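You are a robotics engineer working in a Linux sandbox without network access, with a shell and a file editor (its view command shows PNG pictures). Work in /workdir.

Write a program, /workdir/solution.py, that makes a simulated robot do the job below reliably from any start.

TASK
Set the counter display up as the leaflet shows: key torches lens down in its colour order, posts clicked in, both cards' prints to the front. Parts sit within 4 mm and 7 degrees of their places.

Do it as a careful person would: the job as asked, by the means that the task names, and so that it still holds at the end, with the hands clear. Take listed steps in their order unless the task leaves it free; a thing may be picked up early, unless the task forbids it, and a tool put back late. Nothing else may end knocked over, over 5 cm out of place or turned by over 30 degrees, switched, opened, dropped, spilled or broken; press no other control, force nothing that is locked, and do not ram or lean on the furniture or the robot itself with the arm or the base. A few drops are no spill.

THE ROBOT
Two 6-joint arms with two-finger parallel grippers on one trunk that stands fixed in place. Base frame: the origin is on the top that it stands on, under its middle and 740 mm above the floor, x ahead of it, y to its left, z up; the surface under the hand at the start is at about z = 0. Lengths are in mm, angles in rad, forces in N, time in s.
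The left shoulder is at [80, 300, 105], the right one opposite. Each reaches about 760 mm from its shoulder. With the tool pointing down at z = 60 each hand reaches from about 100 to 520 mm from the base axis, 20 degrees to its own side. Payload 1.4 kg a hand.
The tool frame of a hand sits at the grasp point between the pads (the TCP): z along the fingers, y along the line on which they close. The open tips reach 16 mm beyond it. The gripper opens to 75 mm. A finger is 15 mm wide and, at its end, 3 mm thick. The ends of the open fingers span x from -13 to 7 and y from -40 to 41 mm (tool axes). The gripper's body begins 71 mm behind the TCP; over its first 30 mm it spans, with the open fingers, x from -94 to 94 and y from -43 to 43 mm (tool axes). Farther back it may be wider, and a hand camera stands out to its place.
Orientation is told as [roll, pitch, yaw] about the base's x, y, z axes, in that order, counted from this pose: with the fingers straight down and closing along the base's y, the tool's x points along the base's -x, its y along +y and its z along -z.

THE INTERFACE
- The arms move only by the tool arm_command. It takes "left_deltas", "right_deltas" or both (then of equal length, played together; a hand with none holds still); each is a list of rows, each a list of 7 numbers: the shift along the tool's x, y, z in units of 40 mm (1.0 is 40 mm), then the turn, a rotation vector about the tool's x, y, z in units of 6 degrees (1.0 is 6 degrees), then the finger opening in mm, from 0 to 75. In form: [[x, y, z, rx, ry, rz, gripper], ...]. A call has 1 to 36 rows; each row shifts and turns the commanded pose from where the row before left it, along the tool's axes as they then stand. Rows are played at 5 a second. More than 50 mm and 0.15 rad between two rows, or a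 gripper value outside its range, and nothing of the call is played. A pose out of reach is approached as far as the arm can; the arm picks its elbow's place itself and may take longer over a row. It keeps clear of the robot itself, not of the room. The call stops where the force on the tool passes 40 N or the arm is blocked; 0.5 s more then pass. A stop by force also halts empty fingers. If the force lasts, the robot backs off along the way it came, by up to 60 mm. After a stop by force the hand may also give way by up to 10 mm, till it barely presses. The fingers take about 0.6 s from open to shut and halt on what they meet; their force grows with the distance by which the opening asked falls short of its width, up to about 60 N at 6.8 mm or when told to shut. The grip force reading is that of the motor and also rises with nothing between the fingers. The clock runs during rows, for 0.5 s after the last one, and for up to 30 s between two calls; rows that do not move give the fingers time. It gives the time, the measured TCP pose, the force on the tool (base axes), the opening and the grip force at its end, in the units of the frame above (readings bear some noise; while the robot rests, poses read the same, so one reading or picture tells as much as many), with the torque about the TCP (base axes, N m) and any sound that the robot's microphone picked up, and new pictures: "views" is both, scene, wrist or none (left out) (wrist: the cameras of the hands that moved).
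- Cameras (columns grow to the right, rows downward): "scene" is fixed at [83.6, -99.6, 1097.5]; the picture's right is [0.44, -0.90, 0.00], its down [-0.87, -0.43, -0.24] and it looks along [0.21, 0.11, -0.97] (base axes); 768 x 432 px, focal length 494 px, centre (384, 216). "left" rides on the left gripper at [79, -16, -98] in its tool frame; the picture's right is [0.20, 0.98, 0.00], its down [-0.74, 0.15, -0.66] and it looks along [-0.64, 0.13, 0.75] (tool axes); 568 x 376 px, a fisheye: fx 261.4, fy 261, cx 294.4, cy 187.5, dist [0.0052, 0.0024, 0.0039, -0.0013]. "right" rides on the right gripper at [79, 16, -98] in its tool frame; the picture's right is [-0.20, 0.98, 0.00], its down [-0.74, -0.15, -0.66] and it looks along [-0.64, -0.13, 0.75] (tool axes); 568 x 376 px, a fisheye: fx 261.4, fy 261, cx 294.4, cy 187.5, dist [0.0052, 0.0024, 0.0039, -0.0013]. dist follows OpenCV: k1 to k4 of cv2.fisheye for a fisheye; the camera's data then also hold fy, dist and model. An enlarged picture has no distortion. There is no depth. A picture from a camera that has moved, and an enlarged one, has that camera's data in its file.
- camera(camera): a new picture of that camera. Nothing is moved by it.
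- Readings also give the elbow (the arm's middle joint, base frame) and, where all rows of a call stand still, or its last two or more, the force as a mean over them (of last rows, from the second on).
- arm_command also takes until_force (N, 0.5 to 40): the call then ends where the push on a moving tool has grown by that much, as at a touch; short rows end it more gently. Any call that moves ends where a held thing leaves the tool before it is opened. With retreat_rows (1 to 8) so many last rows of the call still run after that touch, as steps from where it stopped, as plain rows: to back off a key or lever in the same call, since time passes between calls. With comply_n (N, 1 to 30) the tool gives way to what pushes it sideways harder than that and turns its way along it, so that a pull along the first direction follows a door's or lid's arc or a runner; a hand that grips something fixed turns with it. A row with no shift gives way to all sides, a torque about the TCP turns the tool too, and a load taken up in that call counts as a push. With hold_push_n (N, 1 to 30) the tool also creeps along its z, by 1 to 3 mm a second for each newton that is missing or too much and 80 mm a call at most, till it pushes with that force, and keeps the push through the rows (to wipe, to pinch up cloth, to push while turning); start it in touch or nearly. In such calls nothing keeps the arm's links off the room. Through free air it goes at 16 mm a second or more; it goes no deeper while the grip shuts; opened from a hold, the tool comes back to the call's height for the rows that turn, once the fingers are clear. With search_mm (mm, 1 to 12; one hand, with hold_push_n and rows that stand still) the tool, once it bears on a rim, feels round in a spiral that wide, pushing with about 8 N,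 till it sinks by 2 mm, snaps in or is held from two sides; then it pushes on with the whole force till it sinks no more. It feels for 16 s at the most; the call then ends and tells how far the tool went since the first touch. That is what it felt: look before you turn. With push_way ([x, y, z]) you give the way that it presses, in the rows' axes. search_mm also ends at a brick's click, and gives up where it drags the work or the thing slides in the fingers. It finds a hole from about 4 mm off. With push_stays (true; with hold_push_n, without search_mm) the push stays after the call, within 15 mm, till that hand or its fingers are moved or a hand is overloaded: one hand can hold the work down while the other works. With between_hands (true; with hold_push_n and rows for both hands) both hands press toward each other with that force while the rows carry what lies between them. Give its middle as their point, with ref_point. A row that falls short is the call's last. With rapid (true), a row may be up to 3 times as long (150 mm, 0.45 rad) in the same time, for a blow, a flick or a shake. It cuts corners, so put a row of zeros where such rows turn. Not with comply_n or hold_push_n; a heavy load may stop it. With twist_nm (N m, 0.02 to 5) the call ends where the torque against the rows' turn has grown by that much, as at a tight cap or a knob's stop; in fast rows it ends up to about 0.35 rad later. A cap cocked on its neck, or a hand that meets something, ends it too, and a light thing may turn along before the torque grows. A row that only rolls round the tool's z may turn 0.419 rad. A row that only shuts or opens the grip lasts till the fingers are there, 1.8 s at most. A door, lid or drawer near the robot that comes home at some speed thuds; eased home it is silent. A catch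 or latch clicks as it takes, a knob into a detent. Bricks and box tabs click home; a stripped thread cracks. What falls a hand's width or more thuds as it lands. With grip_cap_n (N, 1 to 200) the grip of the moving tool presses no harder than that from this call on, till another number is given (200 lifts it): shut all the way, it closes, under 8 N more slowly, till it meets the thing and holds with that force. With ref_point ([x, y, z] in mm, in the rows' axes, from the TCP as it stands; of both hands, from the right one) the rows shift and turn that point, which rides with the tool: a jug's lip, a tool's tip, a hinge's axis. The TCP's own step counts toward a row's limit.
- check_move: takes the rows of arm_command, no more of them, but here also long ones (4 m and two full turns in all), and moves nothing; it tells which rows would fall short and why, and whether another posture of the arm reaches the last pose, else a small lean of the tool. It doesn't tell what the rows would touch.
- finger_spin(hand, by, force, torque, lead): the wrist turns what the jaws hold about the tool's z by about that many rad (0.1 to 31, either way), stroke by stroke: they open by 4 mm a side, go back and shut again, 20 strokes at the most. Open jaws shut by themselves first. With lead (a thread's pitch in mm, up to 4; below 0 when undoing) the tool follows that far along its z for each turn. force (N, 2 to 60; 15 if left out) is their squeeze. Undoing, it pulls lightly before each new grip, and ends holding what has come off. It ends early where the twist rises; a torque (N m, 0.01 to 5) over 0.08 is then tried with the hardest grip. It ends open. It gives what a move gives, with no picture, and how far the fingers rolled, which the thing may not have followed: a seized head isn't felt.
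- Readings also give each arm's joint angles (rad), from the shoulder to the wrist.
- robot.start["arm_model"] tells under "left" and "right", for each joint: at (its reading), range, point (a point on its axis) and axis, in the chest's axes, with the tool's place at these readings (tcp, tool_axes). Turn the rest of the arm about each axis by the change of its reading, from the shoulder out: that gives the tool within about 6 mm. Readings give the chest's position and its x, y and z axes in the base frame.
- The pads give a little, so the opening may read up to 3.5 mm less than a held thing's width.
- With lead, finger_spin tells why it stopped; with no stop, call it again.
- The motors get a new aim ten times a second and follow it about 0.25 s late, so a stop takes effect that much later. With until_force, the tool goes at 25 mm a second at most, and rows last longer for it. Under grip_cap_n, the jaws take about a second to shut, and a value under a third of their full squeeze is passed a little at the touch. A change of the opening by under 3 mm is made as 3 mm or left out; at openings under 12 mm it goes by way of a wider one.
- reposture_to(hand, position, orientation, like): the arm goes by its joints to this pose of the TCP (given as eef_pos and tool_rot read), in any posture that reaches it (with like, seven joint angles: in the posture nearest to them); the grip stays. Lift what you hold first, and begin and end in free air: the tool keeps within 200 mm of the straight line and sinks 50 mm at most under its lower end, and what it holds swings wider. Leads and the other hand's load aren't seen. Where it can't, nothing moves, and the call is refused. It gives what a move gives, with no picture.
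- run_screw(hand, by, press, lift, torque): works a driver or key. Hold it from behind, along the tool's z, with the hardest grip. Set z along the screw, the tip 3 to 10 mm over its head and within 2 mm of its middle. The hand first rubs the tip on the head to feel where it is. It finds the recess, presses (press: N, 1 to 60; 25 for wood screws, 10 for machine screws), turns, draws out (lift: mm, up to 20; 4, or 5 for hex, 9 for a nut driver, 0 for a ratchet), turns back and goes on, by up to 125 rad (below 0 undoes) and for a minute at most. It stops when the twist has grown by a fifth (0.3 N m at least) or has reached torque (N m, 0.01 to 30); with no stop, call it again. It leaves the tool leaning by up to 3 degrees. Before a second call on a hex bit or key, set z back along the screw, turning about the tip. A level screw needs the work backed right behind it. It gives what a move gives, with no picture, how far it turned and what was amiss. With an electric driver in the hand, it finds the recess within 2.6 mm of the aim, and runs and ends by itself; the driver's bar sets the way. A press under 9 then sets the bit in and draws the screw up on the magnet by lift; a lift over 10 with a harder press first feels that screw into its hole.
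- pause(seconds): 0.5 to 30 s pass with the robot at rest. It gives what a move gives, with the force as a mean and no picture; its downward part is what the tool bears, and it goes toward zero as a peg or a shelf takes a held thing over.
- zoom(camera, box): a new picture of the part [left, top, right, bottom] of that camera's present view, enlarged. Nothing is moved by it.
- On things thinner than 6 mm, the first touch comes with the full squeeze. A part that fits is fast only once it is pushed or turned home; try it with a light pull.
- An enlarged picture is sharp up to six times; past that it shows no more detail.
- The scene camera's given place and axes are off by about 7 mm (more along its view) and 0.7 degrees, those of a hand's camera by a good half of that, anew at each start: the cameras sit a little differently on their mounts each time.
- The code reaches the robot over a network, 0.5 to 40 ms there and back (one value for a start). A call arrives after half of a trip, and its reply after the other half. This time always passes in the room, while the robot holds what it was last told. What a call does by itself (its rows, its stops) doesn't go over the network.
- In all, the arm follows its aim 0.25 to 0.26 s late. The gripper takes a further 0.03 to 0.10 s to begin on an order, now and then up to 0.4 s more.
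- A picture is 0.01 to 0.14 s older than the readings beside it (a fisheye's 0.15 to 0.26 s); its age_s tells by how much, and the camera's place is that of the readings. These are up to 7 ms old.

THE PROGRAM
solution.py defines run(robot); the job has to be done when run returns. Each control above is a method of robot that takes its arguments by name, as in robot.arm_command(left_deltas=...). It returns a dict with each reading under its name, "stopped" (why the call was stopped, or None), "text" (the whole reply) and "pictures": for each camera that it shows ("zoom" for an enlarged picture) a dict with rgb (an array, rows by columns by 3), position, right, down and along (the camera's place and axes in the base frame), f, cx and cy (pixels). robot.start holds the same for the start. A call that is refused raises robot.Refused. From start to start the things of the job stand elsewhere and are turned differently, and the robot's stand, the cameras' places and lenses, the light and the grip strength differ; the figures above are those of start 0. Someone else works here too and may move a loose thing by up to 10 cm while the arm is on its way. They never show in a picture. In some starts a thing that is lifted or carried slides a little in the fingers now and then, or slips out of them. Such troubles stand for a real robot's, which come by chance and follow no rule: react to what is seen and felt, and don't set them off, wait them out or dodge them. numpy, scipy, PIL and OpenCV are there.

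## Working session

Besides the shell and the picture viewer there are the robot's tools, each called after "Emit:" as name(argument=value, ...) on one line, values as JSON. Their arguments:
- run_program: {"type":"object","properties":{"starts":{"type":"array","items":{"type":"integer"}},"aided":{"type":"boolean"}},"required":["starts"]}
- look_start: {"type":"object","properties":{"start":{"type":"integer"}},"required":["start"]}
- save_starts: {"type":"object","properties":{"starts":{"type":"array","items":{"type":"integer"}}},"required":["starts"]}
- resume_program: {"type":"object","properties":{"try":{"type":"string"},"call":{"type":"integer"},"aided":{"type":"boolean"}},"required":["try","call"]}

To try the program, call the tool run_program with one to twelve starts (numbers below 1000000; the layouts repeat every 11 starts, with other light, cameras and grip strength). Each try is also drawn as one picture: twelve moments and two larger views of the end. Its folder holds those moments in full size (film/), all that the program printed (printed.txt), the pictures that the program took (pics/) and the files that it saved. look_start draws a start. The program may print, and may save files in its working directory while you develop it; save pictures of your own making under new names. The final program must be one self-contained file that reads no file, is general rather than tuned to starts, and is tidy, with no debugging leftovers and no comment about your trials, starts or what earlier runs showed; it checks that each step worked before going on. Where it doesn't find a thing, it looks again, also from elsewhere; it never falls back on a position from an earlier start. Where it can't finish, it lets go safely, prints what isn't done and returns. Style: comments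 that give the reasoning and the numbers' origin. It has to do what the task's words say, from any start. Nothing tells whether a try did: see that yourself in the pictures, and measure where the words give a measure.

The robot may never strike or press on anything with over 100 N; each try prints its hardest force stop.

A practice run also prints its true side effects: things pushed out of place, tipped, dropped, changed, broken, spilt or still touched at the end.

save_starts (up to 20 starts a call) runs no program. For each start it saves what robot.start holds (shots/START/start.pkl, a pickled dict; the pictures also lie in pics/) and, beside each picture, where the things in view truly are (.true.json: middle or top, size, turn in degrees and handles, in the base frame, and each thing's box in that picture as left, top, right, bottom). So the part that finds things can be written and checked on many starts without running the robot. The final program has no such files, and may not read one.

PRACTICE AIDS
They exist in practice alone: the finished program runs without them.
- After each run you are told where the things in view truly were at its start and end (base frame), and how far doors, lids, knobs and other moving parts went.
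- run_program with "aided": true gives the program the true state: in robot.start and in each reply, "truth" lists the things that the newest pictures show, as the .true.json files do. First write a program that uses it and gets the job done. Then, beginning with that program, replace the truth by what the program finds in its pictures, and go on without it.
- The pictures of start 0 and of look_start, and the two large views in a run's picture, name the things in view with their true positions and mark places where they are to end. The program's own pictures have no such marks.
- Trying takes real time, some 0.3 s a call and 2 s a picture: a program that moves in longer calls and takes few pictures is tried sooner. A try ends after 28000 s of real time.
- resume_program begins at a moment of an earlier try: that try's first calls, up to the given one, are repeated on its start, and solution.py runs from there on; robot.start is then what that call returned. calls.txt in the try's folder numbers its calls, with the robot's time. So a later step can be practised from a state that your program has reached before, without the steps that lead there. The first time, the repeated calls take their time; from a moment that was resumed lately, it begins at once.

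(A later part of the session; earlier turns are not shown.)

Emit:
run_program(starts=[11,12,13,14,15,16,17,18,19,20,21], aided=true)

```text
start 11: the program ran to its end; ended at 1109 s after 784 calls; force stops 0; side effects: none; picture: runs/025_start11/film.png
truly, at the start (base frame, mm): display base middle [355.0, -84.0, 15.0], turned 93.0 degrees; low step middle [602.0, -240.0, 12.0], turned 94.0 degrees; key torch middle [373.0, 182.0, 11.0], turned 66.0 degrees; key torch middle [186.0, 28.0, 11.0], turned 61.0 degrees; key torch middle [480.0, 201.0, 11.0], turned 98.0 degrees; key torch middle [259.0, 244.0, 11.0], turned 87.0 degrees; tall step middle [206.0, -347.0, 24.0], turned -81.0 degrees; key torch middle [262.0, 103.0, 11.0], turned 89.0 degrees; key torch middle [394.0, 289.0, 11.0], turned 69.0 degrees; key torch middle [233.0, 332.0, 11.0], turned 88.0 degrees; key torch middle [408.0, 95.0, 11.0], turned 95.0 degrees; post cap middle [479.0, -34.0, 8.0], turned -23.0 degrees; post cap middle [181.0, 134.0, 8.0], turned -72.0 degrees; header card middle [466.0, -356.0, 36.0], turned -82.0 degrees; price card middle [415.0, -363.0, 23.0], turned -82.0 degrees; display post middle [401.0, -264.0, 84.0], turned -82.0 degrees
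truly, at the end (base frame, mm): display base middle [306.0, -99.0, 15.0], turned 13.0 degrees; low step middle [312.0, -127.0, 22.0], turned -167.0 degrees; key torch middle [323.0, -73.0, 74.0], turned 12.0 degrees; key torch middle [289.0, -132.0, 50.0], turned 12.0 degrees; key torch middle [335.0, -121.0, 50.0], turned 11.0 degrees; key torch middle [277.0, -84.0, 74.0], turned 12.0 degrees; tall step middle [301.0, -78.0, 34.0], turned -167.0 degrees; key torch middle [231.0, -94.0, 74.0], turned 12.0 degrees; key torch middle [382.0, -110.0, 50.0], turned 12.0 degrees; key torch middle [242.0, -142.0, 50.0], turned 12.0 degrees; key torch middle [370.0, -62.0, 74.0], turned 11.0 degrees; post cap middle [390.0, -19.0, 165.0], turned -167.0 degrees; post cap middle [195.0, -64.0, 165.0], turned 13.0 degrees; header card middle [292.0, -41.0, 125.0], turned 13.0 degrees; price card middle [319.0, -161.0, 27.0], turned 13.0 degrees; display post middle [195.0, -64.0, 88.0], turned 13.0 degrees
The display is set up.
real 1851 s; misses 0.3/0 0.5/0 0.6/1 0.3/1 0.5/1 0.8/1 0.6/1 0.4/1 0.5/2 1.2/0 0.1/0 0.1/0 0.4/0 0.4/0 0.4/0 0.9/0

start 12: the program ran to its end; ended at 1231 s after 859 calls; force stops 0; side effects: none; picture: runs/025_start12/film.png
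truly, at the start (base frame, mm): display base middle [362.0, -108.0, 15.0], turned 4.0 degrees; low step middle [107.0, -107.0, 12.0], turned -86.0 degrees; key torch middle [478.0, 150.0, 11.0], turned 90.0 degrees; key torch middle [186.0, 78.0, 11.0], turned 93.0 degrees; key torch middle [406.0, 331.0, 11.0], turned 71.0 degrees; key torch middle [195.0, 231.0, 11.0], turned 60.0 degrees; tall step middle [220.0, -460.0, 24.0], turned -103.0 degrees; key torch middle [290.0, 183.0, 11.0], turned 69.0 degrees; key torch middle [414.0, 254.0, 11.0], turned 75.0 degrees; key torch middle [299.0, 342.0, 11.0], turned 35.0 degrees; key torch middle [485.0, 37.0, 11.0], turned 107.0 degrees; post cap middle [480.0, 284.0, 8.0], turned 47.0 degrees; post cap middle [311.0, 57.0, 8.0], turned -121.0 degrees; header card middle [586.0, -257.0, 36.0], turned -92.0 degrees; price card middle [534.0, -256.0, 23.0], turned -92.0 degrees; display post middle [537.0, -156.0, 84.0], turned -92.0 degrees
truly, at the end (base frame, mm): display base middle [331.0, -143.0, 15.0], turned -1.0 degrees; low step middle [331.0, -172.0, 22.0], turned -1.0 degrees; key torch middle [355.0, -123.0, 74.0], turned -3.0 degrees; key torch middle [307.0, -171.0, 50.0], turned -3.0 degrees; key torch middle [355.0, -173.0, 50.0], turned -2.0 degrees; key torch middle [308.0, -122.0, 74.0], turned -2.0 degrees; tall step middle [331.0, -122.0, 34.0], turned -1.0 degrees; key torch middle [260.0, -121.0, 74.0], turned -1.0 degrees; key torch middle [403.0, -173.0, 50.0], turned -1.0 degrees; key torch middle [259.0, -170.0, 50.0], turned -2.0 degrees; key torch middle [404.0, -123.0, 74.0], turned -3.0 degrees; post cap middle [432.0, -86.0, 165.0], turned -1.0 degrees; post cap middle [232.0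, -82.0, 165.0], turned -1.0 degrees; header card middle [332.0, -83.0, 125.0], turned -1.0 degrees; price card middle [330.0, -206.0, 27.0], turned -1.0 degrees; display post middle [232.0, -82.0, 88.0], turned -1.0 degrees
The display is set up.
real 2006 s; misses 0.3/0 0.6/0 0.8/2 0.5/1 0.5/1 0.8/1 0.6/1 0.6/1 0.5/2 0.8/3 0.1/0 0.1/0 0.8/0 0.5/0 0.5/0 0.7/0

start 13: the program ran to its end; ended at 353 s after 175 calls; force stops 0; side effects: none; picture: runs/025_start13/film.png
truly, at the start (base frame, mm): display base middle [269.0, -273.0, 15.0], turned -12.0 degrees; low step middle [99.0, -493.0, 12.0], turned -46.0 degrees; key torch middle [418.0, -14.0, 11.0], turned 77.0 degrees; key torch middle [280.0, -130.0, 11.0], turned 101.0 degrees; key torch middle [384.0, 110.0, 11.0], turned 71.0 degrees; key torch middle [254.0, 39.0, 11.0], turned 77.0 degrees; tall step middle [432.0, -525.0, 24.0], turned -66.0 degrees; key torch middle [157.0, -66.0, 11.0], turned 98.0 degrees; key torch middle [407.0, 47.0, 11.0], turned 81.0 degrees; key torch middle [206.0, 118.0, 11.0], turned 95.0 degrees; key torch middle [385.0, -117.0, 11.0], turned 108.0 degrees; post cap middle [301.0, 196.0, 8.0], turned 16.0 degrees; post cap middle [452.0, 111.0, 8.0], turned 66.0 degrees; header card middle [581.0, -475.0, 36.0], turned -93.0 degrees; price card middle [529.0, -472.0, 23.0], turned -93.0 degrees; display post middle [534.0, -372.0, 84.0], turned -93.0 degrees
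truly, at the end (base frame, mm): display base middle [269.0, -273.0, 15.0], turned -12.0 degrees; low step middle [99.0, -493.0, 12.0], turned -46.0 degrees; key torch middle [418.0, -14.0, 11.0], turned 77.0 degrees; key torch middle [280.0, -130.0, 11.0], turned 101.0 degrees; key torch middle [384.0, 110.0, 11.0], turned 71.0 degrees; key torch middle [254.0, 39.0, 11.0], turned 77.0 degrees; tall step middle [432.0, -525.0, 24.0], turned -66.0 degrees; key torch middle [157.0, -66.0, 11.0], turned 98.0 degrees; key torch middle [407.0, 47.0, 11.0], turned 81.0 degrees; key torch middle [206.0, 118.0, 11.0], turned 95.0 degrees; key torch middle [385.0, -117.0, 11.0], turned 108.0 degrees; post cap middle [301.0, 196.0, 8.0], turned 16.0 degrees; post cap middle [452.0, 111.0, 8.0], turned 66.0 degrees; header card middle [581.0, -475.0, 36.0], turned -93.0 degrees; price card middle [529.0, -472.0, 23.0], turned -93.0 degrees; display post middle [534.0, -372.0, 84.0], turned -93.0 degrees
Stopped: not found: rack, low step.
Not in place: all parts
real 844 s; misses

start 14: the program ran to its end; ended at 1065 s after 763 calls; force stops 0; side effects: none; picture: runs/025_start14/film.png
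truly, at the start (base frame, mm): display base middle [278.0, -273.0, 15.0], turned -54.0 degrees; low step middle [569.0, -508.0, 12.0], turned 91.0 degrees; key torch middle [384.0, -24.0, 11.0], turned 74.0 degrees; key torch middle [284.0, -87.0, 11.0], turned 84.0 degrees; key torch middle [469.0, 136.0, 11.0], turned 32.0 degrees; key torch middle [164.0, 26.0, 11.0], turned 69.0 degrees; tall step middle [171.0, -471.0, 24.0], turned -178.0 degrees; key torch middle [283.0, 18.0, 11.0], turned 61.0 degrees; key torch middle [469.0, -29.0, 11.0], turned 89.0 degrees; key torch middle [335.0, 132.0, 11.0], turned 47.0 degrees; key torch middle [406.0, -95.0, 11.0], turned 84.0 degrees; post cap middle [100.0, -105.0, 8.0], turned 120.0 degrees; post cap middle [483.0, -137.0, 8.0], turned -82.0 degrees; header card middle [463.0, -568.0, 36.0], turned -94.0 degrees; price card middle [411.0, -564.0, 23.0], turned -94.0 degrees; display post middle [418.0, -465.0, 84.0], turned -94.0 degrees
truly, at the end (base frame, mm): display base middle [326.0, -270.0, 15.0], turned -12.0 degrees; low step middle [320.0, -299.0, 22.0], turned 168.0 degrees; key torch middle [355.0, -256.0, 74.0], turned -15.0 degrees; key torch middle [297.0, -294.0, 50.0], turned -13.0 degrees; key torch middle [344.0, -305.0, 50.0], turned -13.0 degrees; key torch middle [390.0, -315.0, 50.0], turned -13.0 degrees; tall step middle [331.0, -250.0, 34.0], turned 168.0 degrees; key torch middle [260.0, -236.0, 74.0], turned -14.0 degrees; key torch middle [307.0, -246.0, 74.0], turned -13.0 degrees; key torch middle [250.0, -285.0, 50.0], turned -13.0 degrees; key torch middle [402.0, -265.0, 74.0], turned -12.0 degrees; post cap middle [241.0, -192.0, 165.0], turned 168.0 degrees; post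 cap middle [436.0, -234.0, 165.0], turned 169.0 degrees; header card middle [338.0, -213.0, 125.0], turned -12.0 degrees; price card middle [312.0, -331.0, 27.0], turned -12.0 degrees; display post middle [240.0, -191.0, 88.0], turned -12.0 degrees
The display is set up.
real 1753 s; misses 0.5/0 0.5/0 0.7/1 0.7/1 0.8/2 0.6/1 0.5/1 0.5/2 0.4/2 0.4/1 0.1/0 0.1/0 0.6/0 0.4/0 0.2/1 0.7/0

start 15: the program ran to its end; ended at 1366 s after 884 calls; force stops 0; side effects: none; picture: runs/025_start15/film.png
truly, at the start (base frame, mm): display base middle [182.0, 107.0, 15.0], turned 83.0 degrees; low step middle [261.0, -107.0, 12.0], turned -20.0 degrees; key torch middle [406.0, 386.0, 11.0], turned 75.0 degrees; key torch middle [382.0, 200.0, 11.0], turned 82.0 degrees; key torch middle [401.0, 516.0, 11.0], turned 63.0 degrees; key torch middle [194.0, 345.0, 11.0], turned 71.0 degrees; tall step middle [398.0, 60.0, 24.0], turned -158.0 degrees; key torch middle [287.0, 396.0, 11.0], turned 92.0 degrees; key torch middle [385.0, 448.0, 11.0], turned 81.0 degrees; key torch middle [206.0, 487.0, 11.0], turned 75.0 degrees; key torch middle [403.0, 316.0, 11.0], turned 59.0 degrees; post cap middle [572.0, 38.0, 8.0], turned 120.0 degrees; post cap middle [233.0, 570.0, 8.0], turned 64.0 degrees; header card middle [489.0, -168.0, 36.0], turned -90.0 degrees; price card middle [437.0, -169.0, 23.0], turned -90.0 degrees; display post middle [437.0, -69.0, 84.0], turned -90.0 degrees
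truly, at the end (base frame, mm): display base middle [251.0, -10.0, 15.0], turned -100.0 degrees; low step middle [222.0, -5.0, 22.0], turned -100.0 degrees; key torch middle [266.0, -38.0, 74.0], turned -100.0 degrees; key torch middle [259.0, -86.0, 74.0], turned -101.0 degrees; key torch middle [218.0, -28.0, 50.0], turned -101.0 degrees; key torch middle [274.0, 10.0, 74.0], turned -100.0 degrees; tall step middle [271.0, -14.0, 34.0], turned -100.0 degrees; key torch middle [283.0, 56.0, 74.0], turned -101.0 degrees; key torch middle [210.0, -77.0, 50.0], turned -100.0 degrees; key torch middle [234.0, 66.0, 50.0], turned -101.0 degrees; key torch middle [226.0, 18.0, 50.0], turned -101.0 degrees; post cap middle [325.0, 79.0, 165.0], turned 81.0 degrees; post cap middle [293.0, -119.0, 165.0], turned 80.0 degrees; header card middle [309.0, -20.0, 125.0], turned -100.0 degrees; price card middle [188.0, 0.0, 27.0], turned -100.0 degrees; display post middle [326.0, 79.0, 88.0], turned -99.0 degrees
The display is set up.
real 2166 s; misses 0.6/0 0.4/0 0.9/1 1.0/1 1.0/1 1.0/2 0.7/0 0.7/1 1.4/1 1.0/1 0.1/0 0.1/0 0.6/0 0.3/0 0.5/0 0.6/0

start 16: the program ran to its end; ended at 1158 s after 792 calls; force stops 0; side effects: none; picture: runs/025_start16/film.png
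truly, at the start (base frame, mm): display base middle [261.0, -278.0, 15.0], turned -126.0 degrees; low step middle [145.0, -503.0, 12.0], turned -33.0 degrees; key torch middle [413.0, -17.0, 11.0], turned 75.0 degrees; key torch middle [303.0, -100.0, 11.0], turned 79.0 degrees; key torch middle [411.0, 154.0, 11.0], turned 48.0 degrees; key torch middle [285.0, 48.0, 11.0], turned 81.0 degrees; tall step middle [347.0, -541.0, 24.0], turned -97.0 degrees; key torch middle [291.0, -27.0, 11.0], turned 76.0 degrees; key torch middle [372.0, 81.0, 11.0], turned 79.0 degrees; key torch middle [187.0, 67.0, 11.0], turned 61.0 degrees; key torch middle [399.0, -101.0, 11.0], turned 74.0 degrees; post cap middle [440.0, -253.0, 8.0], turned -86.0 degrees; post cap middle [122.0, -89.0, 8.0], turned 95.0 degrees; header card middle [534.0, -541.0, 36.0], turned -61.0 degrees; price card middle [488.0, -566.0, 23.0], turned -61.0 degrees; display post middle [440.0, -478.0, 84.0], turned -61.0 degrees
truly, at the end (base frame, mm): display base middle [337.0, -289.0, 15.0], turned -17.0 degrees; low step middle [329.0, -317.0, 22.0], turned 163.0 degrees; key torch middle [367.0, -275.0, 74.0], turned -18.0 degrees; key torch middle [306.0, -309.0, 50.0], turned -18.0 degrees; key torch middle [352.0, -323.0, 50.0], turned -18.0 degrees; key torch middle [321.0, -262.0, 74.0], turned -19.0 degrees; tall step middle [344.0, -269.0, 34.0], turned -17.0 degrees; key torch middle [275.0, -248.0, 74.0], turned -17.0 degrees; key torch middle [398.0, -337.0, 50.0], turned -18.0 degrees; key torch middle [260.0, -296.0, 50.0], turned -18.0 degrees; key torch middle [412.0, -290.0, 74.0], turned -18.0 degrees; post cap middle [258.0, -204.0, 165.0], turned -17.0 degrees; post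 cap middle [449.0, -261.0, 165.0], turned -17.0 degrees; header card middle [353.0, -233.0, 125.0], turned -17.0 degrees; price card middle [318.0, -350.0, 27.0], turned -17.0 degrees; display post middle [258.0, -204.0, 88.0], turned -17.0 degrees
The display is set up.
real 1859 s; misses 0.2/0 0.7/0 0.7/1 0.5/1 0.5/1 0.2/1 0.8/1 0.4/0 0.6/1 0.6/0 0.1/0 0.0/0 0.5/0 0.5/0 0.6/0 0.8/1

start 17: the program ran to its end; ended at 1074 s after 721 calls; force stops 0; side effects: none; picture: runs/025_start17/film.png
truly, at the start (base frame, mm): display base middle [358.0, -270.0, 15.0], turned 164.0 degrees; low step middle [138.0, -498.0, 12.0], turned 130.0 degrees; key torch middle [369.0, -13.0, 11.0], turned 83.0 degrees; key torch middle [281.0, -110.0, 11.0], turned 71.0 degrees; key torch middle [408.0, 148.0, 11.0], turned 96.0 degrees; key torch middle [225.0, 41.0, 11.0], turned 81.0 degrees; tall step middle [349.0, -521.0, 24.0], turned 68.0 degrees; key torch middle [264.0, -33.0, 11.0], turned 84.0 degrees; key torch middle [468.0, 13.0, 11.0], turned 98.0 degrees; key torch middle [337.0, 68.0, 11.0], turned 74.0 degrees; key torch middle [385.0, -118.0, 11.0], turned 102.0 degrees; post cap middle [129.0, -225.0, 8.0], turned 156.0 degrees; post cap middle [383.0, 246.0, 8.0], turned 77.0 degrees; header card middle [539.0, -538.0, 36.0], turned -103.0 degrees; price card middle [489.0, -526.0, 23.0], turned -103.0 degrees; display post middle [512.0, -429.0, 84.0], turned -103.0 degrees
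truly, at the end (base frame, mm): display base middle [349.0, -294.0, 15.0], turned -172.0 degrees; low step middle [346.0, -266.0, 22.0], turned -171.0 degrees; key torch middle [330.0, -319.0, 74.0], turned -173.0 degrees; key torch middle [283.0, -326.0, 74.0], turned -172.0 degrees; key torch middle [322.0, -269.0, 50.0], turned -172.0 degrees; key torch middle [275.0, -276.0, 50.0], turned -172.0 degrees; tall step middle [353.0, -316.0, 34.0], turned -172.0 degrees; key torch middle [424.0, -305.0, 74.0], turned -172.0 degrees; key torch middle [377.0, -312.0, 74.0], turned -172.0 degrees; key torch middle [418.0, -255.0, 50.0], turned -172.0 degrees; key torch middle [369.0, -262.0, 50.0], turned -172.0 degrees; post cap middle [129.0, -225.0, 8.0], turned 156.0 degrees; post cap middle [383.0, 246.0, 8.0], turned 77.0 degrees; header card middle [359.0, -353.0, 125.0], turned -172.0 degrees; price card middle [491.0, -526.0, 23.0], turned -101.0 degrees; display post middle [457.0, -338.0, 88.0], turned -172.0 degrees
Stopped: the cap could not be brought to its place.
Not in place: cap, cap, price card
real 1845 s; misses 0.4/0 0.6/0 0.5/1 0.8/1 0.3/1 0.6/1 0.5/1 0.6/2 0.8/1 0.6/1 0.1/0 0.0/0 0.5/0

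start 18: the program ran to its end; ended at 3067 s after 2374 calls; force stops 0; side effects: none; picture: runs/025_start18/film.png
truly, at the start (base frame, mm): display base middle [270.0, -238.0, 15.0], turned -92.0 degrees; low step middle [29.0, -484.0, 12.0], turned -54.0 degrees; key torch middle [421.0, -8.0, 11.0], turned 89.0 degrees; key torch middle [123.0, -103.0, 11.0], turned 96.0 degrees; key torch middle [422.0, 186.0, 11.0], turned 89.0 degrees; key torch middle [127.0, 22.0, 11.0], turned 112.0 degrees; tall step middle [275.0, -489.0, 24.0], turned -68.0 degrees; key torch middle [240.0, 1.0, 11.0], turned 89.0 degrees; key torch middle [328.0, 139.0, 11.0], turned 46.0 degrees; key torch middle [165.0, 196.0, 11.0], turned 96.0 degrees; key torch middle [327.0, -55.0, 11.0], turned 54.0 degrees; post cap middle [437.0, 74.0, 8.0], turned 68.0 degrees; post cap middle [451.0, -163.0, 8.0], turned 35.0 degrees; header card middle [480.0, -438.0, 36.0], turned -116.0 degrees; price card middle [432.0, -414.0, 23.0], turned -116.0 degrees; display post middle [477.0, -325.0, 84.0], turned -116.0 degrees
truly, at the end (base frame, mm): display base middle [314.0, -262.0, 15.0], turned -27.0 degrees; low step middle [302.0, -288.0, 22.0], turned 153.0 degrees; key torch middle [345.0, -254.0, 74.0], turned -28.0 degrees; key torch middle [281.0, -276.0, 50.0], turned -29.0 degrees; key torch middle [323.0, -298.0, 50.0], turned -28.0 degrees; key torch middle [302.0, -233.0, 74.0], turned -28.0 degrees; tall step middle [324.0, -244.0, 34.0], turned -27.0 degrees; key torch middle [260.0, -211.0, 74.0], turned -28.0 degrees; key torch middle [366.0, -320.0, 50.0], turned -28.0 degrees; key torch middle [237.0, -254.0, 50.0], turned -28.0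 degrees; key torch middle [388.0, -276.0, 74.0], turned -28.0 degrees; post cap middle [437.0, 74.0, 8.0], turned 68.0 degrees; post cap middle [451.0, -163.0, 8.0], turned 35.0 degrees; header card middle [361.0, -547.0, 36.0], turned -117.0 degrees; price card middle [317.0, -525.0, 23.0], turned -117.0 degrees; display post middle [253.0, -164.0, 88.0], turned -28.0 degrees
Stopped: the rack is not back in its place.
Not in place: header card, cap, cap, price card
real 4910 s; misses 0.4/0 0.2/0 0.6/1 0.7/1 0.7/1 0.7/1 0.7/0 0.8/1 0.8/2 0.8/1 0.3/0 0.3/0

start 19: the program ran to its end; ended at 1174 s after 563 calls; force stops 0; side effects: none; picture: runs/025_start19/film.png
truly, at the start (base frame, mm): display base middle [288.0, -79.0, 15.0], turned 169.0 degrees; low step middle [171.0, -371.0, 12.0], turned -87.0 degrees; key torch middle [361.0, 180.0, 11.0], turned 81.0 degrees; key torch middle [122.0, 70.0, 11.0], turned 46.0 degrees; key torch middle [324.0, 327.0, 11.0], turned 65.0 degrees; key torch middle [163.0, 242.0, 11.0], turned 75.0 degrees; tall step middle [244.0, -401.0, 24.0], turned 88.0 degrees; key torch middle [229.0, 96.0, 11.0], turned 97.0 degrees; key torch middle [443.0, 155.0, 11.0], turned 82.0 degrees; key torch middle [226.0, 346.0, 11.0], turned 59.0 degrees; key torch middle [318.0, 58.0, 11.0], turned 95.0 degrees; post cap middle [384.0, 255.0, 8.0], turned 169.0 degrees; post cap middle [426.0, 62.0, 8.0], turned 149.0 degrees; header card middle [421.0, -400.0, 36.0], turned -114.0 degrees; price card middle [373.0, -379.0, 23.0], turned -114.0 degrees; display post middle [414.0, -287.0, 84.0], turned -114.0 degrees
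truly, at the end (base frame, mm): display base middle [339.0, -154.0, 15.0], turned -122.0 degrees; low step middle [315.0, -139.0, 22.0], turned 58.0 degrees; key torch middle [345.0, -185.0, 74.0], turned -124.0 degrees; key torch middle [328.0, -119.0, 50.0], turned -123.0 degrees; key torch middle [302.0, -159.0, 50.0], turned -123.0 degrees; key torch middle [163.0, 242.0, 11.0], turned 75.0 degrees; tall step middle [357.0, -165.0, 34.0], turned -122.0 degrees; key torch middle [395.0, -104.0, 74.0], turned -124.0 degrees; key torch middle [369.0, -145.0, 74.0], turned -124.0 degrees; key torch middle [353.0, -78.0, 50.0], turned -123.0 degrees; key torch middle [319.0, -226.0, 74.0], turned -124.0 degrees; post cap middle [384.0, 255.0, 8.0], turned 169.0 degrees; post cap middle [426.0, 62.0, 8.0], turned 149.0 degrees; header card middle [421.0, -400.0, 36.0], turned -114.0 degrees; price card middle [373.0, -379.0, 23.0], turned -114.0 degrees; display post middle [414.0, -287.0, 84.0], turned -114.0 degrees
Stopped: the purple torch could not be brought to its place.
Not in place: purple torch, post, post, header card, cap, cap, price card
real 1980 s; misses 0.3/0 0.8/0 0.9/3 0.5/1 0.4/1 0.7/1 0.5/1 0.9/2 0.6/0

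start 20: the program ran to its end; ended at 316 s after 160 calls; force stops 0; side effects: none; picture: runs/025_start20/film.png
truly, at the start (base frame, mm): display base middle [385.0, 217.0, 15.0], turned -85.0 degrees; low step middle [140.0, 146.0, 12.0], turned -152.0 degrees; key torch middle [380.0, 482.0, 11.0], turned 66.0 degrees; key torch middle [240.0, 392.0, 11.0], turned 104.0 degrees; key torch middle [409.0, 624.0, 11.0], turned 107.0 degrees; key torch middle [277.0, 543.0, 11.0], turned 80.0 degrees; tall step middle [239.0, -143.0, 24.0], turned -40.0 degrees; key torch middle [238.0, 472.0, 11.0], turned 96.0 degrees; key torch middle [380.0, 548.0, 11.0], turned 79.0 degrees; key torch middle [309.0, 652.0, 11.0], turned 91.0 degrees; key torch middle [363.0, 409.0, 11.0], turned 86.0 degrees; post cap middle [209.0, 313.0, 8.0], turned 92.0 degrees; post cap middle [220.0, 607.0, 8.0], turned 128.0 degrees; header card middle [521.0, -47.0, 36.0], turned -70.0 degrees; price card middle [472.0, -65.0, 23.0], turned -70.0 degrees; display post middle [437.0, 29.0, 84.0], turned -70.0 degrees
truly, at the end (base frame, mm): display base middle [385.0, 217.0, 15.0], turned -85.0 degrees; low step middle [140.0, 146.0, 12.0], turned -152.0 degrees; key torch middle [380.0, 482.0, 11.0], turned 66.0 degrees; key torch middle [240.0, 392.0, 11.0], turned 104.0 degrees; key torch middle [409.0, 624.0, 11.0], turned 107.0 degrees; key torch middle [277.0, 543.0, 11.0], turned 80.0 degrees; tall step middle [239.0, -143.0, 24.0], turned -40.0 degrees; key torch middle [238.0, 472.0, 11.0], turned 96.0 degrees; key torch middle [380.0, 548.0, 11.0], turned 79.0 degrees; key torch middle [309.0, 652.0, 11.0], turned 91.0 degrees; key torch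 middle [363.0, 409.0, 11.0], turned 86.0 degrees; post cap middle [209.0, 313.0, 8.0], turned 92.0 degrees; post cap middle [220.0, 607.0, 8.0], turned 128.0 degrees; header card middle [521.0, -47.0, 36.0], turned -70.0 degrees; price card middle [472.0, -65.0, 23.0], turned -70.0 degrees; display post middle [437.0, 29.0, 84.0], turned -70.0 degrees
Stopped: not found: rack.
Not in place: all parts
real 804 s; misses

start 21: the program ran to its end; ended at 285 s after 147 calls; force stops 0; side effects: none; picture: runs/025_start21/film.png
truly, at the start (base frame, mm): display base middle [340.0, -273.0, 15.0], turned 27.0 degrees; low step middle [80.0, -477.0, 12.0], turned 159.0 degrees; key torch middle [389.0, -13.0, 11.0], turned 79.0 degrees; key torch middle [265.0, -100.0, 11.0], turned 69.0 degrees; key torch middle [413.0, 156.0, 11.0], turned 100.0 degrees; key torch middle [287.0, 39.0, 11.0], turned 77.0 degrees; tall step middle [355.0, -537.0, 24.0], turned -116.0 degrees; key torch middle [269.0, -25.0, 11.0], turned 73.0 degrees; key torch middle [447.0, 64.0, 11.0], turned 77.0 degrees; key torch middle [280.0, 107.0, 11.0], turned 77.0 degrees; key torch middle [401.0, -106.0, 11.0], turned 89.0 degrees; post cap middle [151.0, 85.0, 8.0], turned 50.0 degrees; post cap middle [153.0, -76.0, 8.0], turned 133.0 degrees; header card middle [610.0, -525.0, 36.0], turned -109.0 degrees; price card middle [561.0, -508.0, 23.0], turned -109.0 degrees; display post middle [593.0, -414.0, 84.0], turned -109.0 degrees
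truly, at the end (base frame, mm): display base middle [340.0, -273.0, 15.0], turned 27.0 degrees; low step middle [80.0, -477.0, 12.0], turned 159.0 degrees; key torch middle [389.0, -13.0, 11.0], turned 79.0 degrees; key torch middle [265.0, -100.0, 11.0], turned 69.0 degrees; key torch middle [413.0, 156.0, 11.0], turned 100.0 degrees; key torch middle [287.0, 39.0, 11.0], turned 77.0 degrees; tall step middle [355.0, -537.0, 24.0], turned -116.0 degrees; key torch middle [269.0, -25.0, 11.0], turned 73.0 degrees; key torch middle [447.0, 64.0, 11.0], turned 77.0 degrees; key torch middle [280.0, 107.0, 11.0], turned 77.0 degrees; key torch middle [401.0, -106.0, 11.0], turned 89.0 degrees; post cap middle [151.0, 85.0, 8.0], turned 50.0 degrees; post cap middle [153.0, -76.0, 8.0], turned 133.0 degrees; header card middle [610.0, -525.0, 36.0], turned -109.0 degrees; price card middle [561.0, -508.0, 23.0], turned -109.0 degrees; display post middle [593.0, -414.0, 84.0], turned -109.0 degrees
Stopped: not found: rack.
Not in place: all parts
real 679 s; misses
```

```bash
cd /workdir && N=10 python3 dev/sum.py 025
```

```text
== 025_start11 views 291 calls 784 1851 s unseen 11 steps 44 | The display is set up.
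== 025_start12 views 308 calls 859 2006 s unseen 19 steps 47 | The display is set up.
    >> arm_command stopped in row 4 (left hand): the held thing left the tool; the commanded pose is now the measured one ['stopped in row 4 (left hand):  @L388 v116
    TR the yellow torch has left the left hand @L389 v116
    lose yellow torch @L391 v116
    move rack right @L913 v237,287
== 025_start13 views 144 calls 175 844 s unseen 0 steps 0 | Not in place: all parts
    TR not found: rack, low step @L117 v144
== 025_start14 views 292 calls 763 1753 s unseen 20 steps 40 | The display is set up.
    lowerF low step right set in @L124 v56
    lowerF post right set in @L812 v225
== 025_start15 views 316 calls 884 2166 s unseen 9 steps 44 | The display is set up.
    clear_away tall step @L75 v54
    clear_away low step @L99 v59
== 025_start16 views 299 calls 792 1859 s unseen 19 steps 40 | The display is set up.
    clear_away cap @L69 v51
    lose base @L99 v57
    TR the base is not where it was @L100 v57
    >> arm_command stopped in row 4 (right hand): the arm was blocked; the commanded pose is now the measured one ['stops so far: 1', 'stopped in row 4 (r @L854 v235
    >> arm_command None ['stops so far: 1'] @L855 v235,235,235,235,235,237,238,238,239,239,239,239,239,239,239,239,239,239,240,240,241,241,241,241,241,242,244,244,244,244,244,246,246,248,248,248,248,248,2
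== 025_start17 views 257 calls 721 1845 s unseen 13 steps 34 | Not in place: cap, cap, price card
    lowerF post right set in @L762 v224
    move rack right @L878 v240,254
== 025_start18 views 1627 calls 2374 4910 s unseen 16 steps 37 | Not in place: header card, cap, cap, price card
    lose low step @L110 v68
    TR the low step is not where it was @L111 v68
    >> arm_command None ["left hand out of reach, approached as far as the arm can: row 1 (row 1: the arm would meet the robot's body; short by 3.0 mm and @L492 v161
    TR the left arm stopped short: out of reach @L493 v161
    >> arm_command None ["left hand out of reach, approached as far as the arm can: row 2 (row 2: the arm would meet the robot's body; short by 13.0 mm an @L503 v163
    TR the left arm stopped short: out of reach @L504 v163
    >> arm_command None ["left hand out of reach, approached as far as the arm can: row 1 (row 1: the arm would meet the robot's body; short by 11.0 mm an @L513 v165
    TR the left arm stopped short: out of reach @L514 v165
    >> arm_command None ["left hand out of reach, approached as far as the arm can: row 2 (row 2: the arm would meet the robot's body; short by 13.0 mm an @L524 v167
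    TR the left arm stopped short: out of reach @L525 v167
    ... 14
== 025_start19 views 201 calls 563 1980 s unseen 10 steps 41 | Not in place: purple torch, post, post, header card, cap, cap, price card
    lose base @L74 v41
    TR the base is not where it was @L75 v41
    >> arm_command stopped in row 7 (right hand): the held thing left the tool; the commanded pose is now the measured one ['stopped in row 7 (right hand) @L434 v122
    TR the yellow torch has left the right hand @L435 v122
    lose yellow torch @L437 v122
    >> arm_command None ['right hand out of reach, approached as far as the arm can: row 1 (row 1: the arm would meet the other arm; short by 12.0 mm and  @L735 v192
    TR the right arm stopped short: out of reach @L736 v192
    >> arm_command None ['right hand out of reach, approached as far as the arm can: row 1 (row 1: the arm would meet the other arm; short by 12.0 mm and  @L743 v193
    TR the right arm stopped short: out of reach @L744 v193
    >> arm_command None ['right hand out of reach, approached as far as the arm can: row 1 (row 1: the arm would meet the other arm; short by 13.0 mm and  @L751 v194
    ... 28
== 025_start20 views 133 calls 160 804 s unseen 0 steps 0 | Not in place: all parts
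    TR not found: rack @L115 v133
== 025_start21 views 116 calls 147 679 s unseen 0 steps 0 | Not in place: all parts
    TR not found: rack @L88 v116
```

```bash
cd /workdir && cat src/f_find.py
```

```text
# ----------------------------------------------------------------------------
# Finding things by their colours
# ----------------------------------------------------------------------------
def likeness():
    """How well a colour that is seen (column) bears out the one expected (row); the last is "hidden"."""
    table = np.pad(2 * np.eye(len(NAMES), dtype=np.float32) - 1, (0, 1))
    for a, b, worth in (("white", "grey", 0.9), ("navy", "black", 0.5), ("navy", "blue", 0.3), ("grey", "black", -0.3)):
        table[NAMES.index(a), NAMES.index(b)] = table[NAMES.index(b), NAMES.index(a)] = worth
    # Purple in the shade reads as navy, and a gloss on any colour as white or as the table's.
    table[NAMES.index("purple"), NAMES.index("navy")] = 0.3
    table[[NAMES.index(name) for name in TORCH_COLOURS], NAMES.index("white")] = 0
    # "print" stands for a busy drawing, which may show any colour but the table's.
    table[NAMES.index("print"), 1:-1] = 0.6
    table[NAMES.index("print"), [NAMES.index("navy"), NAMES.index("black")]] = 0
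    return table


LIKENESS, HIDDEN = likeness(), len(NAMES)
# Where the job's things may lie: between the table's edge and the back wall, and within the arms' reach.
TABLE_TOP = np.array([(-50, -750), (670, 800)])


def pixel_grid(low, high, step):
    return np.stack(np.meshgrid(*[np.arange(a, b + 0.01, step) for a, b in zip(low, high)]), -1)


def tint_of(view):
    """The camera's colour cast, from the bare table: the bluer half of what is not dark where it should lie."""
    pixels = pixel_grid((2, 2), view.size - 3, 6).reshape(-1, 2)
    x, y, _ = view.on_level(pixels, 0).T
    bare = (view.cast(pixels, view.scene)[1] < 0) & (x > 0) & (x < 520) & (y > -450) & (y < 800)
    if bare.sum() < 400:
        return None
    seen = view.sample(pixels[None, bare])[0]
    seen = seen[seen.mean(1) > np.percentile(seen.mean(1), 85) - 0.6]
    seen = seen[np.argsort(seen @ (-2, 1, 1))][len(seen) // 2:]
    return np.median(seen, 0) - LOG_COLOURS[0]


def colours_at(view, pixels):
    """The nearest of the known colours; light and shade change the brightness, so that counts little."""
    off = (view.sample(pixels) - view.tint)[..., None, :] - LOG_COLOURS[:NAMES.index("print")]
    brightness = off.mean(-1, keepdims=True)
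    return (((off - brightness) ** 2).sum(-1) + 0.1 * brightness[..., 0] ** 2).argmin(-1)


def new_colours(view, pixels, without):
    """The colours on a grid of pixels, but for those that show the robot or other known things."""
    others = [body for body in view.scene if body not in without]
    owner = view.cast(pixels.reshape(-1, 2), others)[1].reshape(pixels.shape[:2])
    hidden = ndimage.binary_dilation(owner >= 0) | ~view.holds(pixels)
    return np.where(hidden, HIDDEN, colours_at(view, pixels))


def blobs(view, kind, colours, pixels):
    """Spots on the table where a patch of the kind's colours has about its size."""
    sizes = np.sort(np.ptp(kind.sketch.box, axis=0))
    height = apply(kind.rests[0], kind.sketch.centre)[2]
    spots = []
    # White may run into the wall or the leaflet, so a print is also sought by itself.
    for signs in {tuple(kind.signs), tuple(name for name in kind.signs if name not in ("white", "grey"))} - {()}:
        mask = np.isin(colours, [NAMES.index(name) for name in signs])
        labels, count = ndimage.label(ndimage.binary_closing(ndimage.uniform_filter(mask * 1.0, 3) > 0.4, iterations=2))
        for k in range(1, count + 1):
            members = pixels[labels == k]
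            spot = view.on_level(members.mean(0), height)
            depth = apply(inv(view.camera.pose), spot)[2]
            area = len(members) * ((pixels[0, 1, 0] - pixels[0, 0, 0]) * depth / view.f) ** 2
            if 0.12 < area / (sizes[1] * sizes[2]) < 3.5 and (spot[:2] > TABLE_TOP[0]).all() and (spot[:2] < TABLE_TOP[1]).all():
                spots.append((area, spot))
    return [spot for _, spot in sorted(spots, key=lambda s: -s[0])]


def resting_poses(view, group, spot, turns=30):
    """Lays the group's rough shape over the colours round a spot, in every rest and turn: (score, pose, oddness), best first."""
    kind, to_first = group[0].kind, inv(group[0].pose)
    parts = [(thing.kind.sketch, to_first @ thing.pose) for thing in group]
    radius = norm(np.vstack([apply(T, shape.box) for shape, T in parts]) - kind.sketch.centre, axis=1).max()
    middle, signs = view.pixels(spot), [NAMES.index(name) for name in kind.signs]
    step = radius * view.f / apply(inv(view.camera.pose), spot)[2] / 18
    seen = new_colours(view, pixel_grid(middle - 31 * step, middle + 31 * step, step), group)
    window = pixel_grid(middle - 21 * step, middle + 21 * step, step)
    found = [(-1.0, shift(*spot), 0.0)]
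    for k, rest in enumerate(kind.rests):
        centre = apply(rest, kind.sketch.centre)
        at = view.on_level(middle, centre[2])
        for yaw in np.arange(*(kind.yaws if k or len(kind.twins) == 1 else (0, 180)), 360 / turns) * DEG:
            pose = on_table(*at[:2], yaw) @ shift(*-centre[:2]) @ rest
            shown = view.cast(window.reshape(-1, 2), [Fixture(shape, pose @ T) for shape, T in parts])[3].reshape(window.shape[:2])
            if np.isin(shown, signs).sum() < 10:
                continue
            # The thing's colours earn where they show, and its own colour costs just outside its outline.
            layers = [(LIKENESS[c][seen], shown == c) for c in np.unique(shown) if c]
            layers.append((-0.7 * np.isin(seen, signs), ndimage.binary_dilation(shown > 0, iterations=2) & (shown == 0)))
            score = sum(cv2.matchTemplate(np.float32(worth), np.float32(where), cv2.TM_CCORR) for worth, where in layers)
            _, best, _, place = cv2.minMaxLoc(score / ((shown > 0).sum() + 5))
            by = view.on_level(middle + (np.array(place) - 10) * step, centre[2]) - at
            found.append((best - kind.oddness[k], moved(pose, by), kind.oddness[k]))
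    return sorted(found, key=lambda f: -f[0])


def colour_match(fit):
    """How well the colours agree where a fit has its things, from -1 to 1; less if most of them is hidden."""
    view, group = fit.view, fit.things
    fit.belief.x = fit.x.copy()
    sketches = [Fixture(thing.kind.sketch, thing.pose) for thing in group]
    uv = view.pixels(np.vstack([apply(sketch.pose, sketch.shape.box) for sketch in sketches]))
    step = np.ptp(uv, axis=0).max() / 50
    pixels = pixel_grid(uv.min(0) - 4 * step, uv.max(0) + 4 * step, step)
    shown = view.cast(pixels.reshape(-1, 2), sketches)[3].reshape(pixels.shape[:2])
    others = [body for body in view.scene if body not in group]
    foremost = view.cast(pixels.reshape(-1, 2), sketches + others)[1].reshape(shown.shape)
    seen = np.where(ndimage.binary_dilation(foremost >= len(group)) | ~view.holds(pixels), HIDDEN, colours_at(view, pixels))
    fit.belief.x = fit.start.copy()
    spilt = np.isin(seen, [NAMES.index(name) for name in group[0].kind.signs]) & ndimage.binary_dilation(shown > 0, iterations=3)
    spilt &= ~ndimage.binary_dilation(shown > 0)
    inside = (shown > 0) & (seen != HIDDEN)
    return (LIKENESS[shown, seen][inside].sum() - 0.7 * spilt.sum()) / max(inside.sum(), 0.7 * (shown > 0).sum(), 1)


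def trials_at(view, group, spot):
    """Fits a group in its likeliest few poses round a spot: (rank, whether it passes, errors, pose, group)."""
    thing, belief, trials = group[0], group[0].belief, []
    poses = resting_poses(view, group, spot)
    for score, pose, oddness in poses:
        alike = [apart(pose @ twin, trial[3])[1] < 28 * DEG for trial in trials for twin in thing.kind.twins]
        if score < max(0.2, poses[0][0] - 0.2) or any(alike) or len(trials) == 4:
            continue
        # The edges are sought close to where the colours are, but that tells nothing yet of the camera's place.
        thing.put(pose, spread(100, 0.02, 0.02, 30), NUDGED)
        near = np.zeros_like(belief.P)
        near[thing.part, thing.part] = thing.covariance(spread(2.5 + np.ptp(thing.kind.sketch.box) / 70, 5, 1.5, 5))
        fit = Fit(view, group, belief.P.copy())
        worth = fit.refine(Fit(view, group, near).seek(3).x, (2.5, 1.5, 0.8)) - oddness / 2
        colours = colour_match(fit)
        # In a clear view the right thing meets 0.65 of its edges or more; drawings and other things up to 0.55.
        trials.append((worth + 0.3 * colours + 0.5 * score, worth > 0.62 and colours > 0.3, fit.x, pose, group))
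    thing.found = False
    return trials


def recognise(view, groups, spot):
    """Settles in a close view whether one of the groups lies near the spot. If so, the belief takes it."""
    trials = [trial for group in groups for trial in trials_at(view, group, spot)]
    _, passes, x, pose, group = max(trials, key=lambda trial: trial[0], default=(0, False, None, None, None))
    if passes:
        thing = group[0]
        thing.put(pose, spread(100, 0.02, 0.02, 30), NUDGED)
        fit = Fit(view, group, thing.belief.P)
        fit.refine(x, (0.8,))
        if thing.kind is LEAFLET:
            # Its drawing is not known exactly enough to calibrate a camera by it.
            thing.put(pose @ from_vector(fit.x[thing.part]), 2 * NUDGED, spread(8, 6, 1, 3))
        else:
            fit.accept()


def colour_order(view, leaflet):
    """The torches' colours in the leaflet's panel, back row first and from the left; None if it can't be read."""
    belief, P = leaflet.belief, leaflet.belief.P.copy()
    P[leaflet.part, leaflet.part] += leaflet.slack
    fit = Fit(view, [leaflet], P).seek()
    if fit.match < 0.5:
        return None
    ring = np.array([level(a) for a in range(0, 360, 20)])[:, (0, 2, 1)] @ LEAFLET_LEAN[:3, :3].T
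    points = LEAFLET_DISCS[:, None] + np.vstack([2.5 * ring, 4.5 * ring])
    belief.x = fit.x
    seen = colours_at(view, view.pixels(apply(leaflet.pose, points)))
    belief.x = fit.start
    shares = np.array([(seen == NAMES.index(name)).mean(1) for name in TORCH_COLOURS])
    order = [TORCH_COLOURS[k] for k in shares.argmax(0)]
    return order if shares.max(0).min() > 0.25 and sorted(order) == sorted(2 * TORCH_COLOURS) else None
```

```bash
cd /workdir && for k in 13 20 21; do echo == $k; grep -n "rack\|low step" runs/025_start$k/log.txt | cut -c1-230 | head -14; done; grep -n "recognise\|trials_at" dev/hooks.py | head
```

```text
== 13
18:[14 c22 99s]   rec scene rack [ 837. -570.   13.] False  
28:[25 c33 169s]   rec scene low step [ 625. -436.   12.] False  
30:[29 c38 207s]   rec scene rack [ 833. -578.   13.] False  
32:[31 c40 217s]   rec scene low step [584.  94.  12.] False  
33:[32 c41 225s]   rec scene low step [ 559. -468.   12.] False  
34:[33 c42 242s]   rec scene rack [ 799. -544.   13.] False  
39:[39 c48 271s]   rec scene low step [585.  95.  12.] False  
40:[40 c49 282s]   rec scene rack [824.  98.  13.] False  
42:[42 c51 288s]   rec scene low step [ 554. -470.   12.] False  
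44:[45 c54 297s]   rec scene low step [585.  93.  12.] False  
51:[53 c64 334s]   rec scene rack [ 808. -567.   13.] False  
52:[54 c65 341s]   rec scene low step [577.  94.  12.] False  
53:[55 c66 355s]   rec scene rack [ 790. -545.   13.] False  
54:[56 c67 361s]   rec scene low step [ 556. -437.   12.] False  
== 20
13:[9 c16 71s]   rec scene low step [177. 150.  12.] True match 0.73 colour 0.75 (148 142 0 | 0 -0 28)
27:[24 c31 149s]   rec scene rack [788. -62.  13.] False  
28:[26 c33 178s]   rec scene rack [833. 248.  13.] False  
40:[40 c47 235s]   rec scene rack [821. 228.  13.] False  
42:[42 c49 253s]   rec scene rack [787. -63.  13.] False  
43:[44 c51 269s]   rec scene rack [832. 248.  13.] False  
50:[52 c60 368s]   rec left rack [  -3. -525.   13.] False  
59:[63 c72 412s]   rec scene rack [802. 220.  13.] False  
61:[65 c74 433s]   rec scene rack [781. -56.  13.] False  
62:[67 c76 454s]   rec scene rack [834. 242.  13.] False  
65:[70 c80 465s]   fit right low step match 0.84 surprise 0 n 304 moved 1.0/0.1
66:[70 c80 466s]   fit right low step match 0.85 surprise 0 n 306 moved 1.1/0.1
71:[77 c88 492s]   rec scene rack [ 788. -168.   13.] False  
72:[79 c90 507s]   rec scene rack [ 799. -129.   13.] False  
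== 21
18:[14 c21 64s]   rec scene rack [ 783. -659.   13.] False  
26:[24 c31 138s]   rec scene low step [733. 175.  11.] False  
27:[25 c32 161s]   rec scene rack [780. 195.  13.] False  
29:[28 c37 202s]   rec scene rack [ 795. -709.   13.] False  
35:[35 c44 236s]   rec scene low step [733. 176.  12.] False  
36:[36 c45 255s]   rec scene rack [790. 156.  13.] False  
37:[38 c47 270s]   rec scene low step [733. 175.  11.] False  
38:[39 c48 283s]   rec scene rack [780. 195.  13.] False  
42:[45 c55 307s]   rec scene rack [ 802. -704.   13.] False  
47:[54 c66 335s]   rec right low step [279. 644.  12.] False  
48:[56 c70 353s]   rec scene rack [ 795. -709.   13.] False  
49:[58 c72 365s]   rec scene low step [747. 161.  12.] False  
50:[59 c73 374s]   rec scene rack [790. 157.  13.] False  
51:[61 c75 382s]   rec scene low step [747. 160.  12.] False  
54:_rec=recognise
55:def recognise(view,groups,spot):
```

```bash
cd /workdir && cat dev/hooks.py
```

```text
"""dev-only instrumentation, appended to the sources in practice runs"""
import builtins,pickle,time,sys,os,traceback
import warnings;warnings.filterwarnings('ignore',message='Gimbal')
np.set_printoptions(precision=2,suppress=True,linewidth=220)
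class Dev:
    n=0;calls=0;t=0;log=None;t0=time.time();truth=None;view=None;cell=None
def note(*a):
    if Dev.log is None: Dev.log=open('log.txt','w')
    Dev.log.write('[%d c%d %.0fs] '%(Dev.n,Dev.calls,time.time()-Dev.t0)+' '.join(str(v) for v in a)+'\n');Dev.log.flush()
def brief(T): return '(%.0f %.0f %.0f | %s)'%(*T[:3,3],' '.join('%.0f'%v for v in Rotation.from_matrix(T[:3,:3]).as_euler('xyz',degrees=True)))
class Wrapped:
    def __init__(s,robot): s.r=robot;s.start=robot.start;s.Refused=robot.Refused;Dev.truth=robot.start.get('truth');RESUME or pickle.dump(robot.start,open('start.pkl','wb'))
    def __getattr__(s,name):
        def f(**k):
            Dev.calls+=1;r=getattr(s.r,name)(**k);Dev.truth=r.get('truth') or Dev.truth
            if name=='zoom': Dev.picture=r['pictures']['zoom'];Dev.cam=k['camera']
            else:
                Dev.reply={a:b for a,b in r.items() if a not in('pictures','truth')}
                extra=[l for l in r['text'].split('\n') if not l.startswith(('time','left_','right_','chest','left joints','right joints'))]
                if extra or r['stopped']: note('  >>',name,r['stopped'],extra)
            return r
        return f
def overlay(view,marks,x=None):
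    b=view.camera.belief;x0=b.x
    if x is not None: b.x=x
    im=getattr(view,'im',None)
    if im is None: im=np.clip(view.rgb[:,:,::-1]*1.15,0,255).astype(np.uint8)
    for m in marks:
        for p,o in zip(m.projection()[0],m.agreement()): cv2.circle(im,tuple(np.round(p*16).astype(int).clip(-99999,99999)),14,(0,255,0) if o else (0,0,255),-1,cv2.LINE_AA,4)
    b.x=x0;view.im=im;return im
_vi=View.__init__
def _view_init(s,*a):
    _vi(s,*a);Dev.n+=1;s.n=Dev.n;Dev.view=s
View.__init__=_view_init
def snapshot(name=None):
    c=Dev.cell;os.makedirs('snap',exist_ok=True)
    d=dict(x=c.belief.x,P=c.belief.P.astype(np.float64),picture={k:v for k,v in Dev.picture.items() if k!='rgb'},png=cv2.imencode('.png',Dev.picture['rgb'])[1],cam=Dev.cam,truth=Dev.truth,
      things=[(t.name,t.found,t.home,t.slack,None if t.parent is None else (t.parent.side if isinstance(t.parent,Arm) else c.things.index(t.parent))) for t in c.things],
      hands={k:(h.q,h.levers,h.opening,h.camera.home,h.aim,None if h.held is None else c.things.index(h.held)) for k,h in c.hands.items()},scene=c.scene_camera.home,wall=c.side_wall,far_left=c.far_left,tints=c.tints)
    pickle.dump(d,open('snap/%s.pkl'%(name or '%03d'%Dev.n),'wb'))
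_cv=Cell.view
def _cell_view(s,*a,**k):
    v=_cv(s,*a,**k);Dev.cell=s;snapshot();return v
Cell.view=_cell_view
_seek=Fit.seek
def _fit_seek(s,*a,**k):
    r=_seek(s,*a,**k)
    if not getattr(Dev,'quiet',False):
        os.makedirs('look',exist_ok=True);im=overlay(s.view,s.marks,s.x);cv2.imwrite('look/%03d.jpg'%s.view.n,im)
        b=s.belief;before=[inv(s.view.camera.pose)@t.pose for t in s.things];x0=b.x;b.x=s.x;after=[inv(s.view.camera.pose)@t.pose for t in s.things];b.x=x0
        note('  fit',Dev.cam,getattr(s.things[0],'name','finger')+'+'*(len(s.things)-1),'match %.2f surprise %.0f n %d'%(s.match,s.surprise,sum(map(len,s.marks))),'moved',' '.join('%.1f/%.1f'%(apart(p,q)[0],apart(p,q)[1]/DEG) for p,q in zip(before[:1],after)))
    return r
Fit.seek=_fit_seek
_rec=recognise
def recognise(view,groups,spot):
    Dev.quiet=True
    try: _rec(view,groups,spot)
    finally: Dev.quiet=False
    group=([g for g in groups if g[0].found]+groups)[0];r=group[0].found
    f=Fit(view,group,view.camera.belief.P);f.refine(f.start,(.8,));os.makedirs('look',exist_ok=True);cv2.imwrite('look/%03d.jpg'%view.n,overlay(view,f.marks,f.x))
    note('  rec',Dev.cam,group[0].name,spot.round(),r,'match %.2f colour %.2f'%(f.match,colour_match(f)) if r else '',brief(group[0].pose) if r else '');return r
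TRUE={'base':'display base','post':'display post','cap':'post cap'}
def versus(t):
    n='key torch' if 'torch' in t.name else TRUE.get(t.name,t.name);c=[x for x in Dev.truth or [] if x['name']==n]
    if not c: return ''
    x=min(c,key=lambda x:norm(x['centre']-t.centre));y=np.arctan2(t.pose[1,0],t.pose[0,0])/DEG
    return 'vs truth %s'%(t.centre-x['centre']).round(1)+('' if 'torch' in n else ' yaw %.1f tilt %s'%((y-x['yaw']+180)%360-180,x['tilt']))

def _named():
    G=globals();N={}
    for k,v in G.items():
        if isinstance(v,type) and v.__module__==Belief.__module__: N['class',k]=v
    for v in list(G.values())+list(TORCHES.values()):
        if isinstance(v,Kind): N['kind',v.name]=v;N['shape',v.name]=v.shape
    return N
def save(name=None):
    c=Dev.cell;os.makedirs('state',exist_ok=True);ids={id(v):k for k,v in _named().items()};ids[id(c.robot)]=('robot',)
    class P(pickle.Pickler):
        def persistent_id(s,o): return ids.get(id(o))
    with open('state/%s.pkl'%(name or Dev.calls),'wb') as f: P(f).dump((c,Dev.n,Dev.calls,Dev.truth))
def restore(robot,path):
    N=_named();N['robot',]=robot
    class U(pickle.Unpickler):
        def persistent_load(s,k): return N[tuple(k)]
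    c,Dev.n,Dev.calls,Dev.truth=U(open(path,'rb')).load();Dev.cell=c;return c

_pr=Hand.press
def _press(s,posture,point,force):
    r=_pr(s,posture,point,force);note('    press',force,'F',Dev.reply[s.side+'_contact_force'],'moved',(s.pose[:3,3]-s.frames_at(posture)[6][:3,3]).round(1),'open',s.opening);return r
Hand.press=_press

def traced(cls,names):
    for name in names:
        def wrap(f,name=name):
            def g(s,*a,**k):
                def show(v): return v.side if isinstance(v,Arm) else v.name if isinstance(v,Thing) else ''
                note('>',name,*filter(None,map(show,(s,)+a)))
                try: r=f(s,*a,**k)
                except Trouble as e: note('<',name,'TROUBLE',e);raise
                if name in('lower',): note('<',name,r)
                return r
            return g
        setattr(cls,name,wrap(getattr(cls,name)))
traced(Worker,['take','grip','set_in','hand_over','lay_down','move','clear_away','lower','let_go','second_eye','press_home','press_anew']);traced(Hand,['park'])
_ns=Plan.next_step
def _next(s,seat,*a,**k):
    r=_ns(s,seat,*a,**k);note('PLAN',s.thing.name,r[0].side,r[1],'cost %.1f'%s.cost,'at',brief(s.thing.pose),brief(r[2][0]) if r[1]=='take' else '');return r
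Plan.next_step=_next
_gl=Hand.glide
def _glide(s,pose,*a,**k):
    r=_gl(s,pose,*a,**k);d=to_vector(inv(pose)@s.pose);note('    glide',s.side,brief(pose),'miss',(s.pose[:3,3]-pose[:3,3]).round(1),'%.1f'%(norm(d[3:])/DEG),'F',r[s.side+'_contact_force'],'open',s.opening);return r
Hand.glide=_glide
_br=Worker.bring
def _bring(s,thing,seat):
    _br(s,thing,seat);d,a=seat.miss(thing);note('DONE',thing.name,'miss %.1f %.1f'%(d,a/DEG),versus(thing))
Worker.bring=_bring
for _n in('take','set_in','hand_over','lay_down'):
    def _w(f):
        def g(s,*a,**k):
            r=f(s,*a,**k);save();note('STATE',Dev.calls);return r
        return g
    setattr(Worker,_n,_w(getattr(Worker,_n)))

_fo=Cell.follow
def _follow(s,view,things):
    r=_fo(s,view,things)
    if not r: note('  UNSEEN',things[0].name)
    return r
Cell.follow=_follow

def print(*a,**k):
    if a and str(a[0]).endswith('trying again'): note('SAY',*a)
    else: builtins.print(*a,**k)
```

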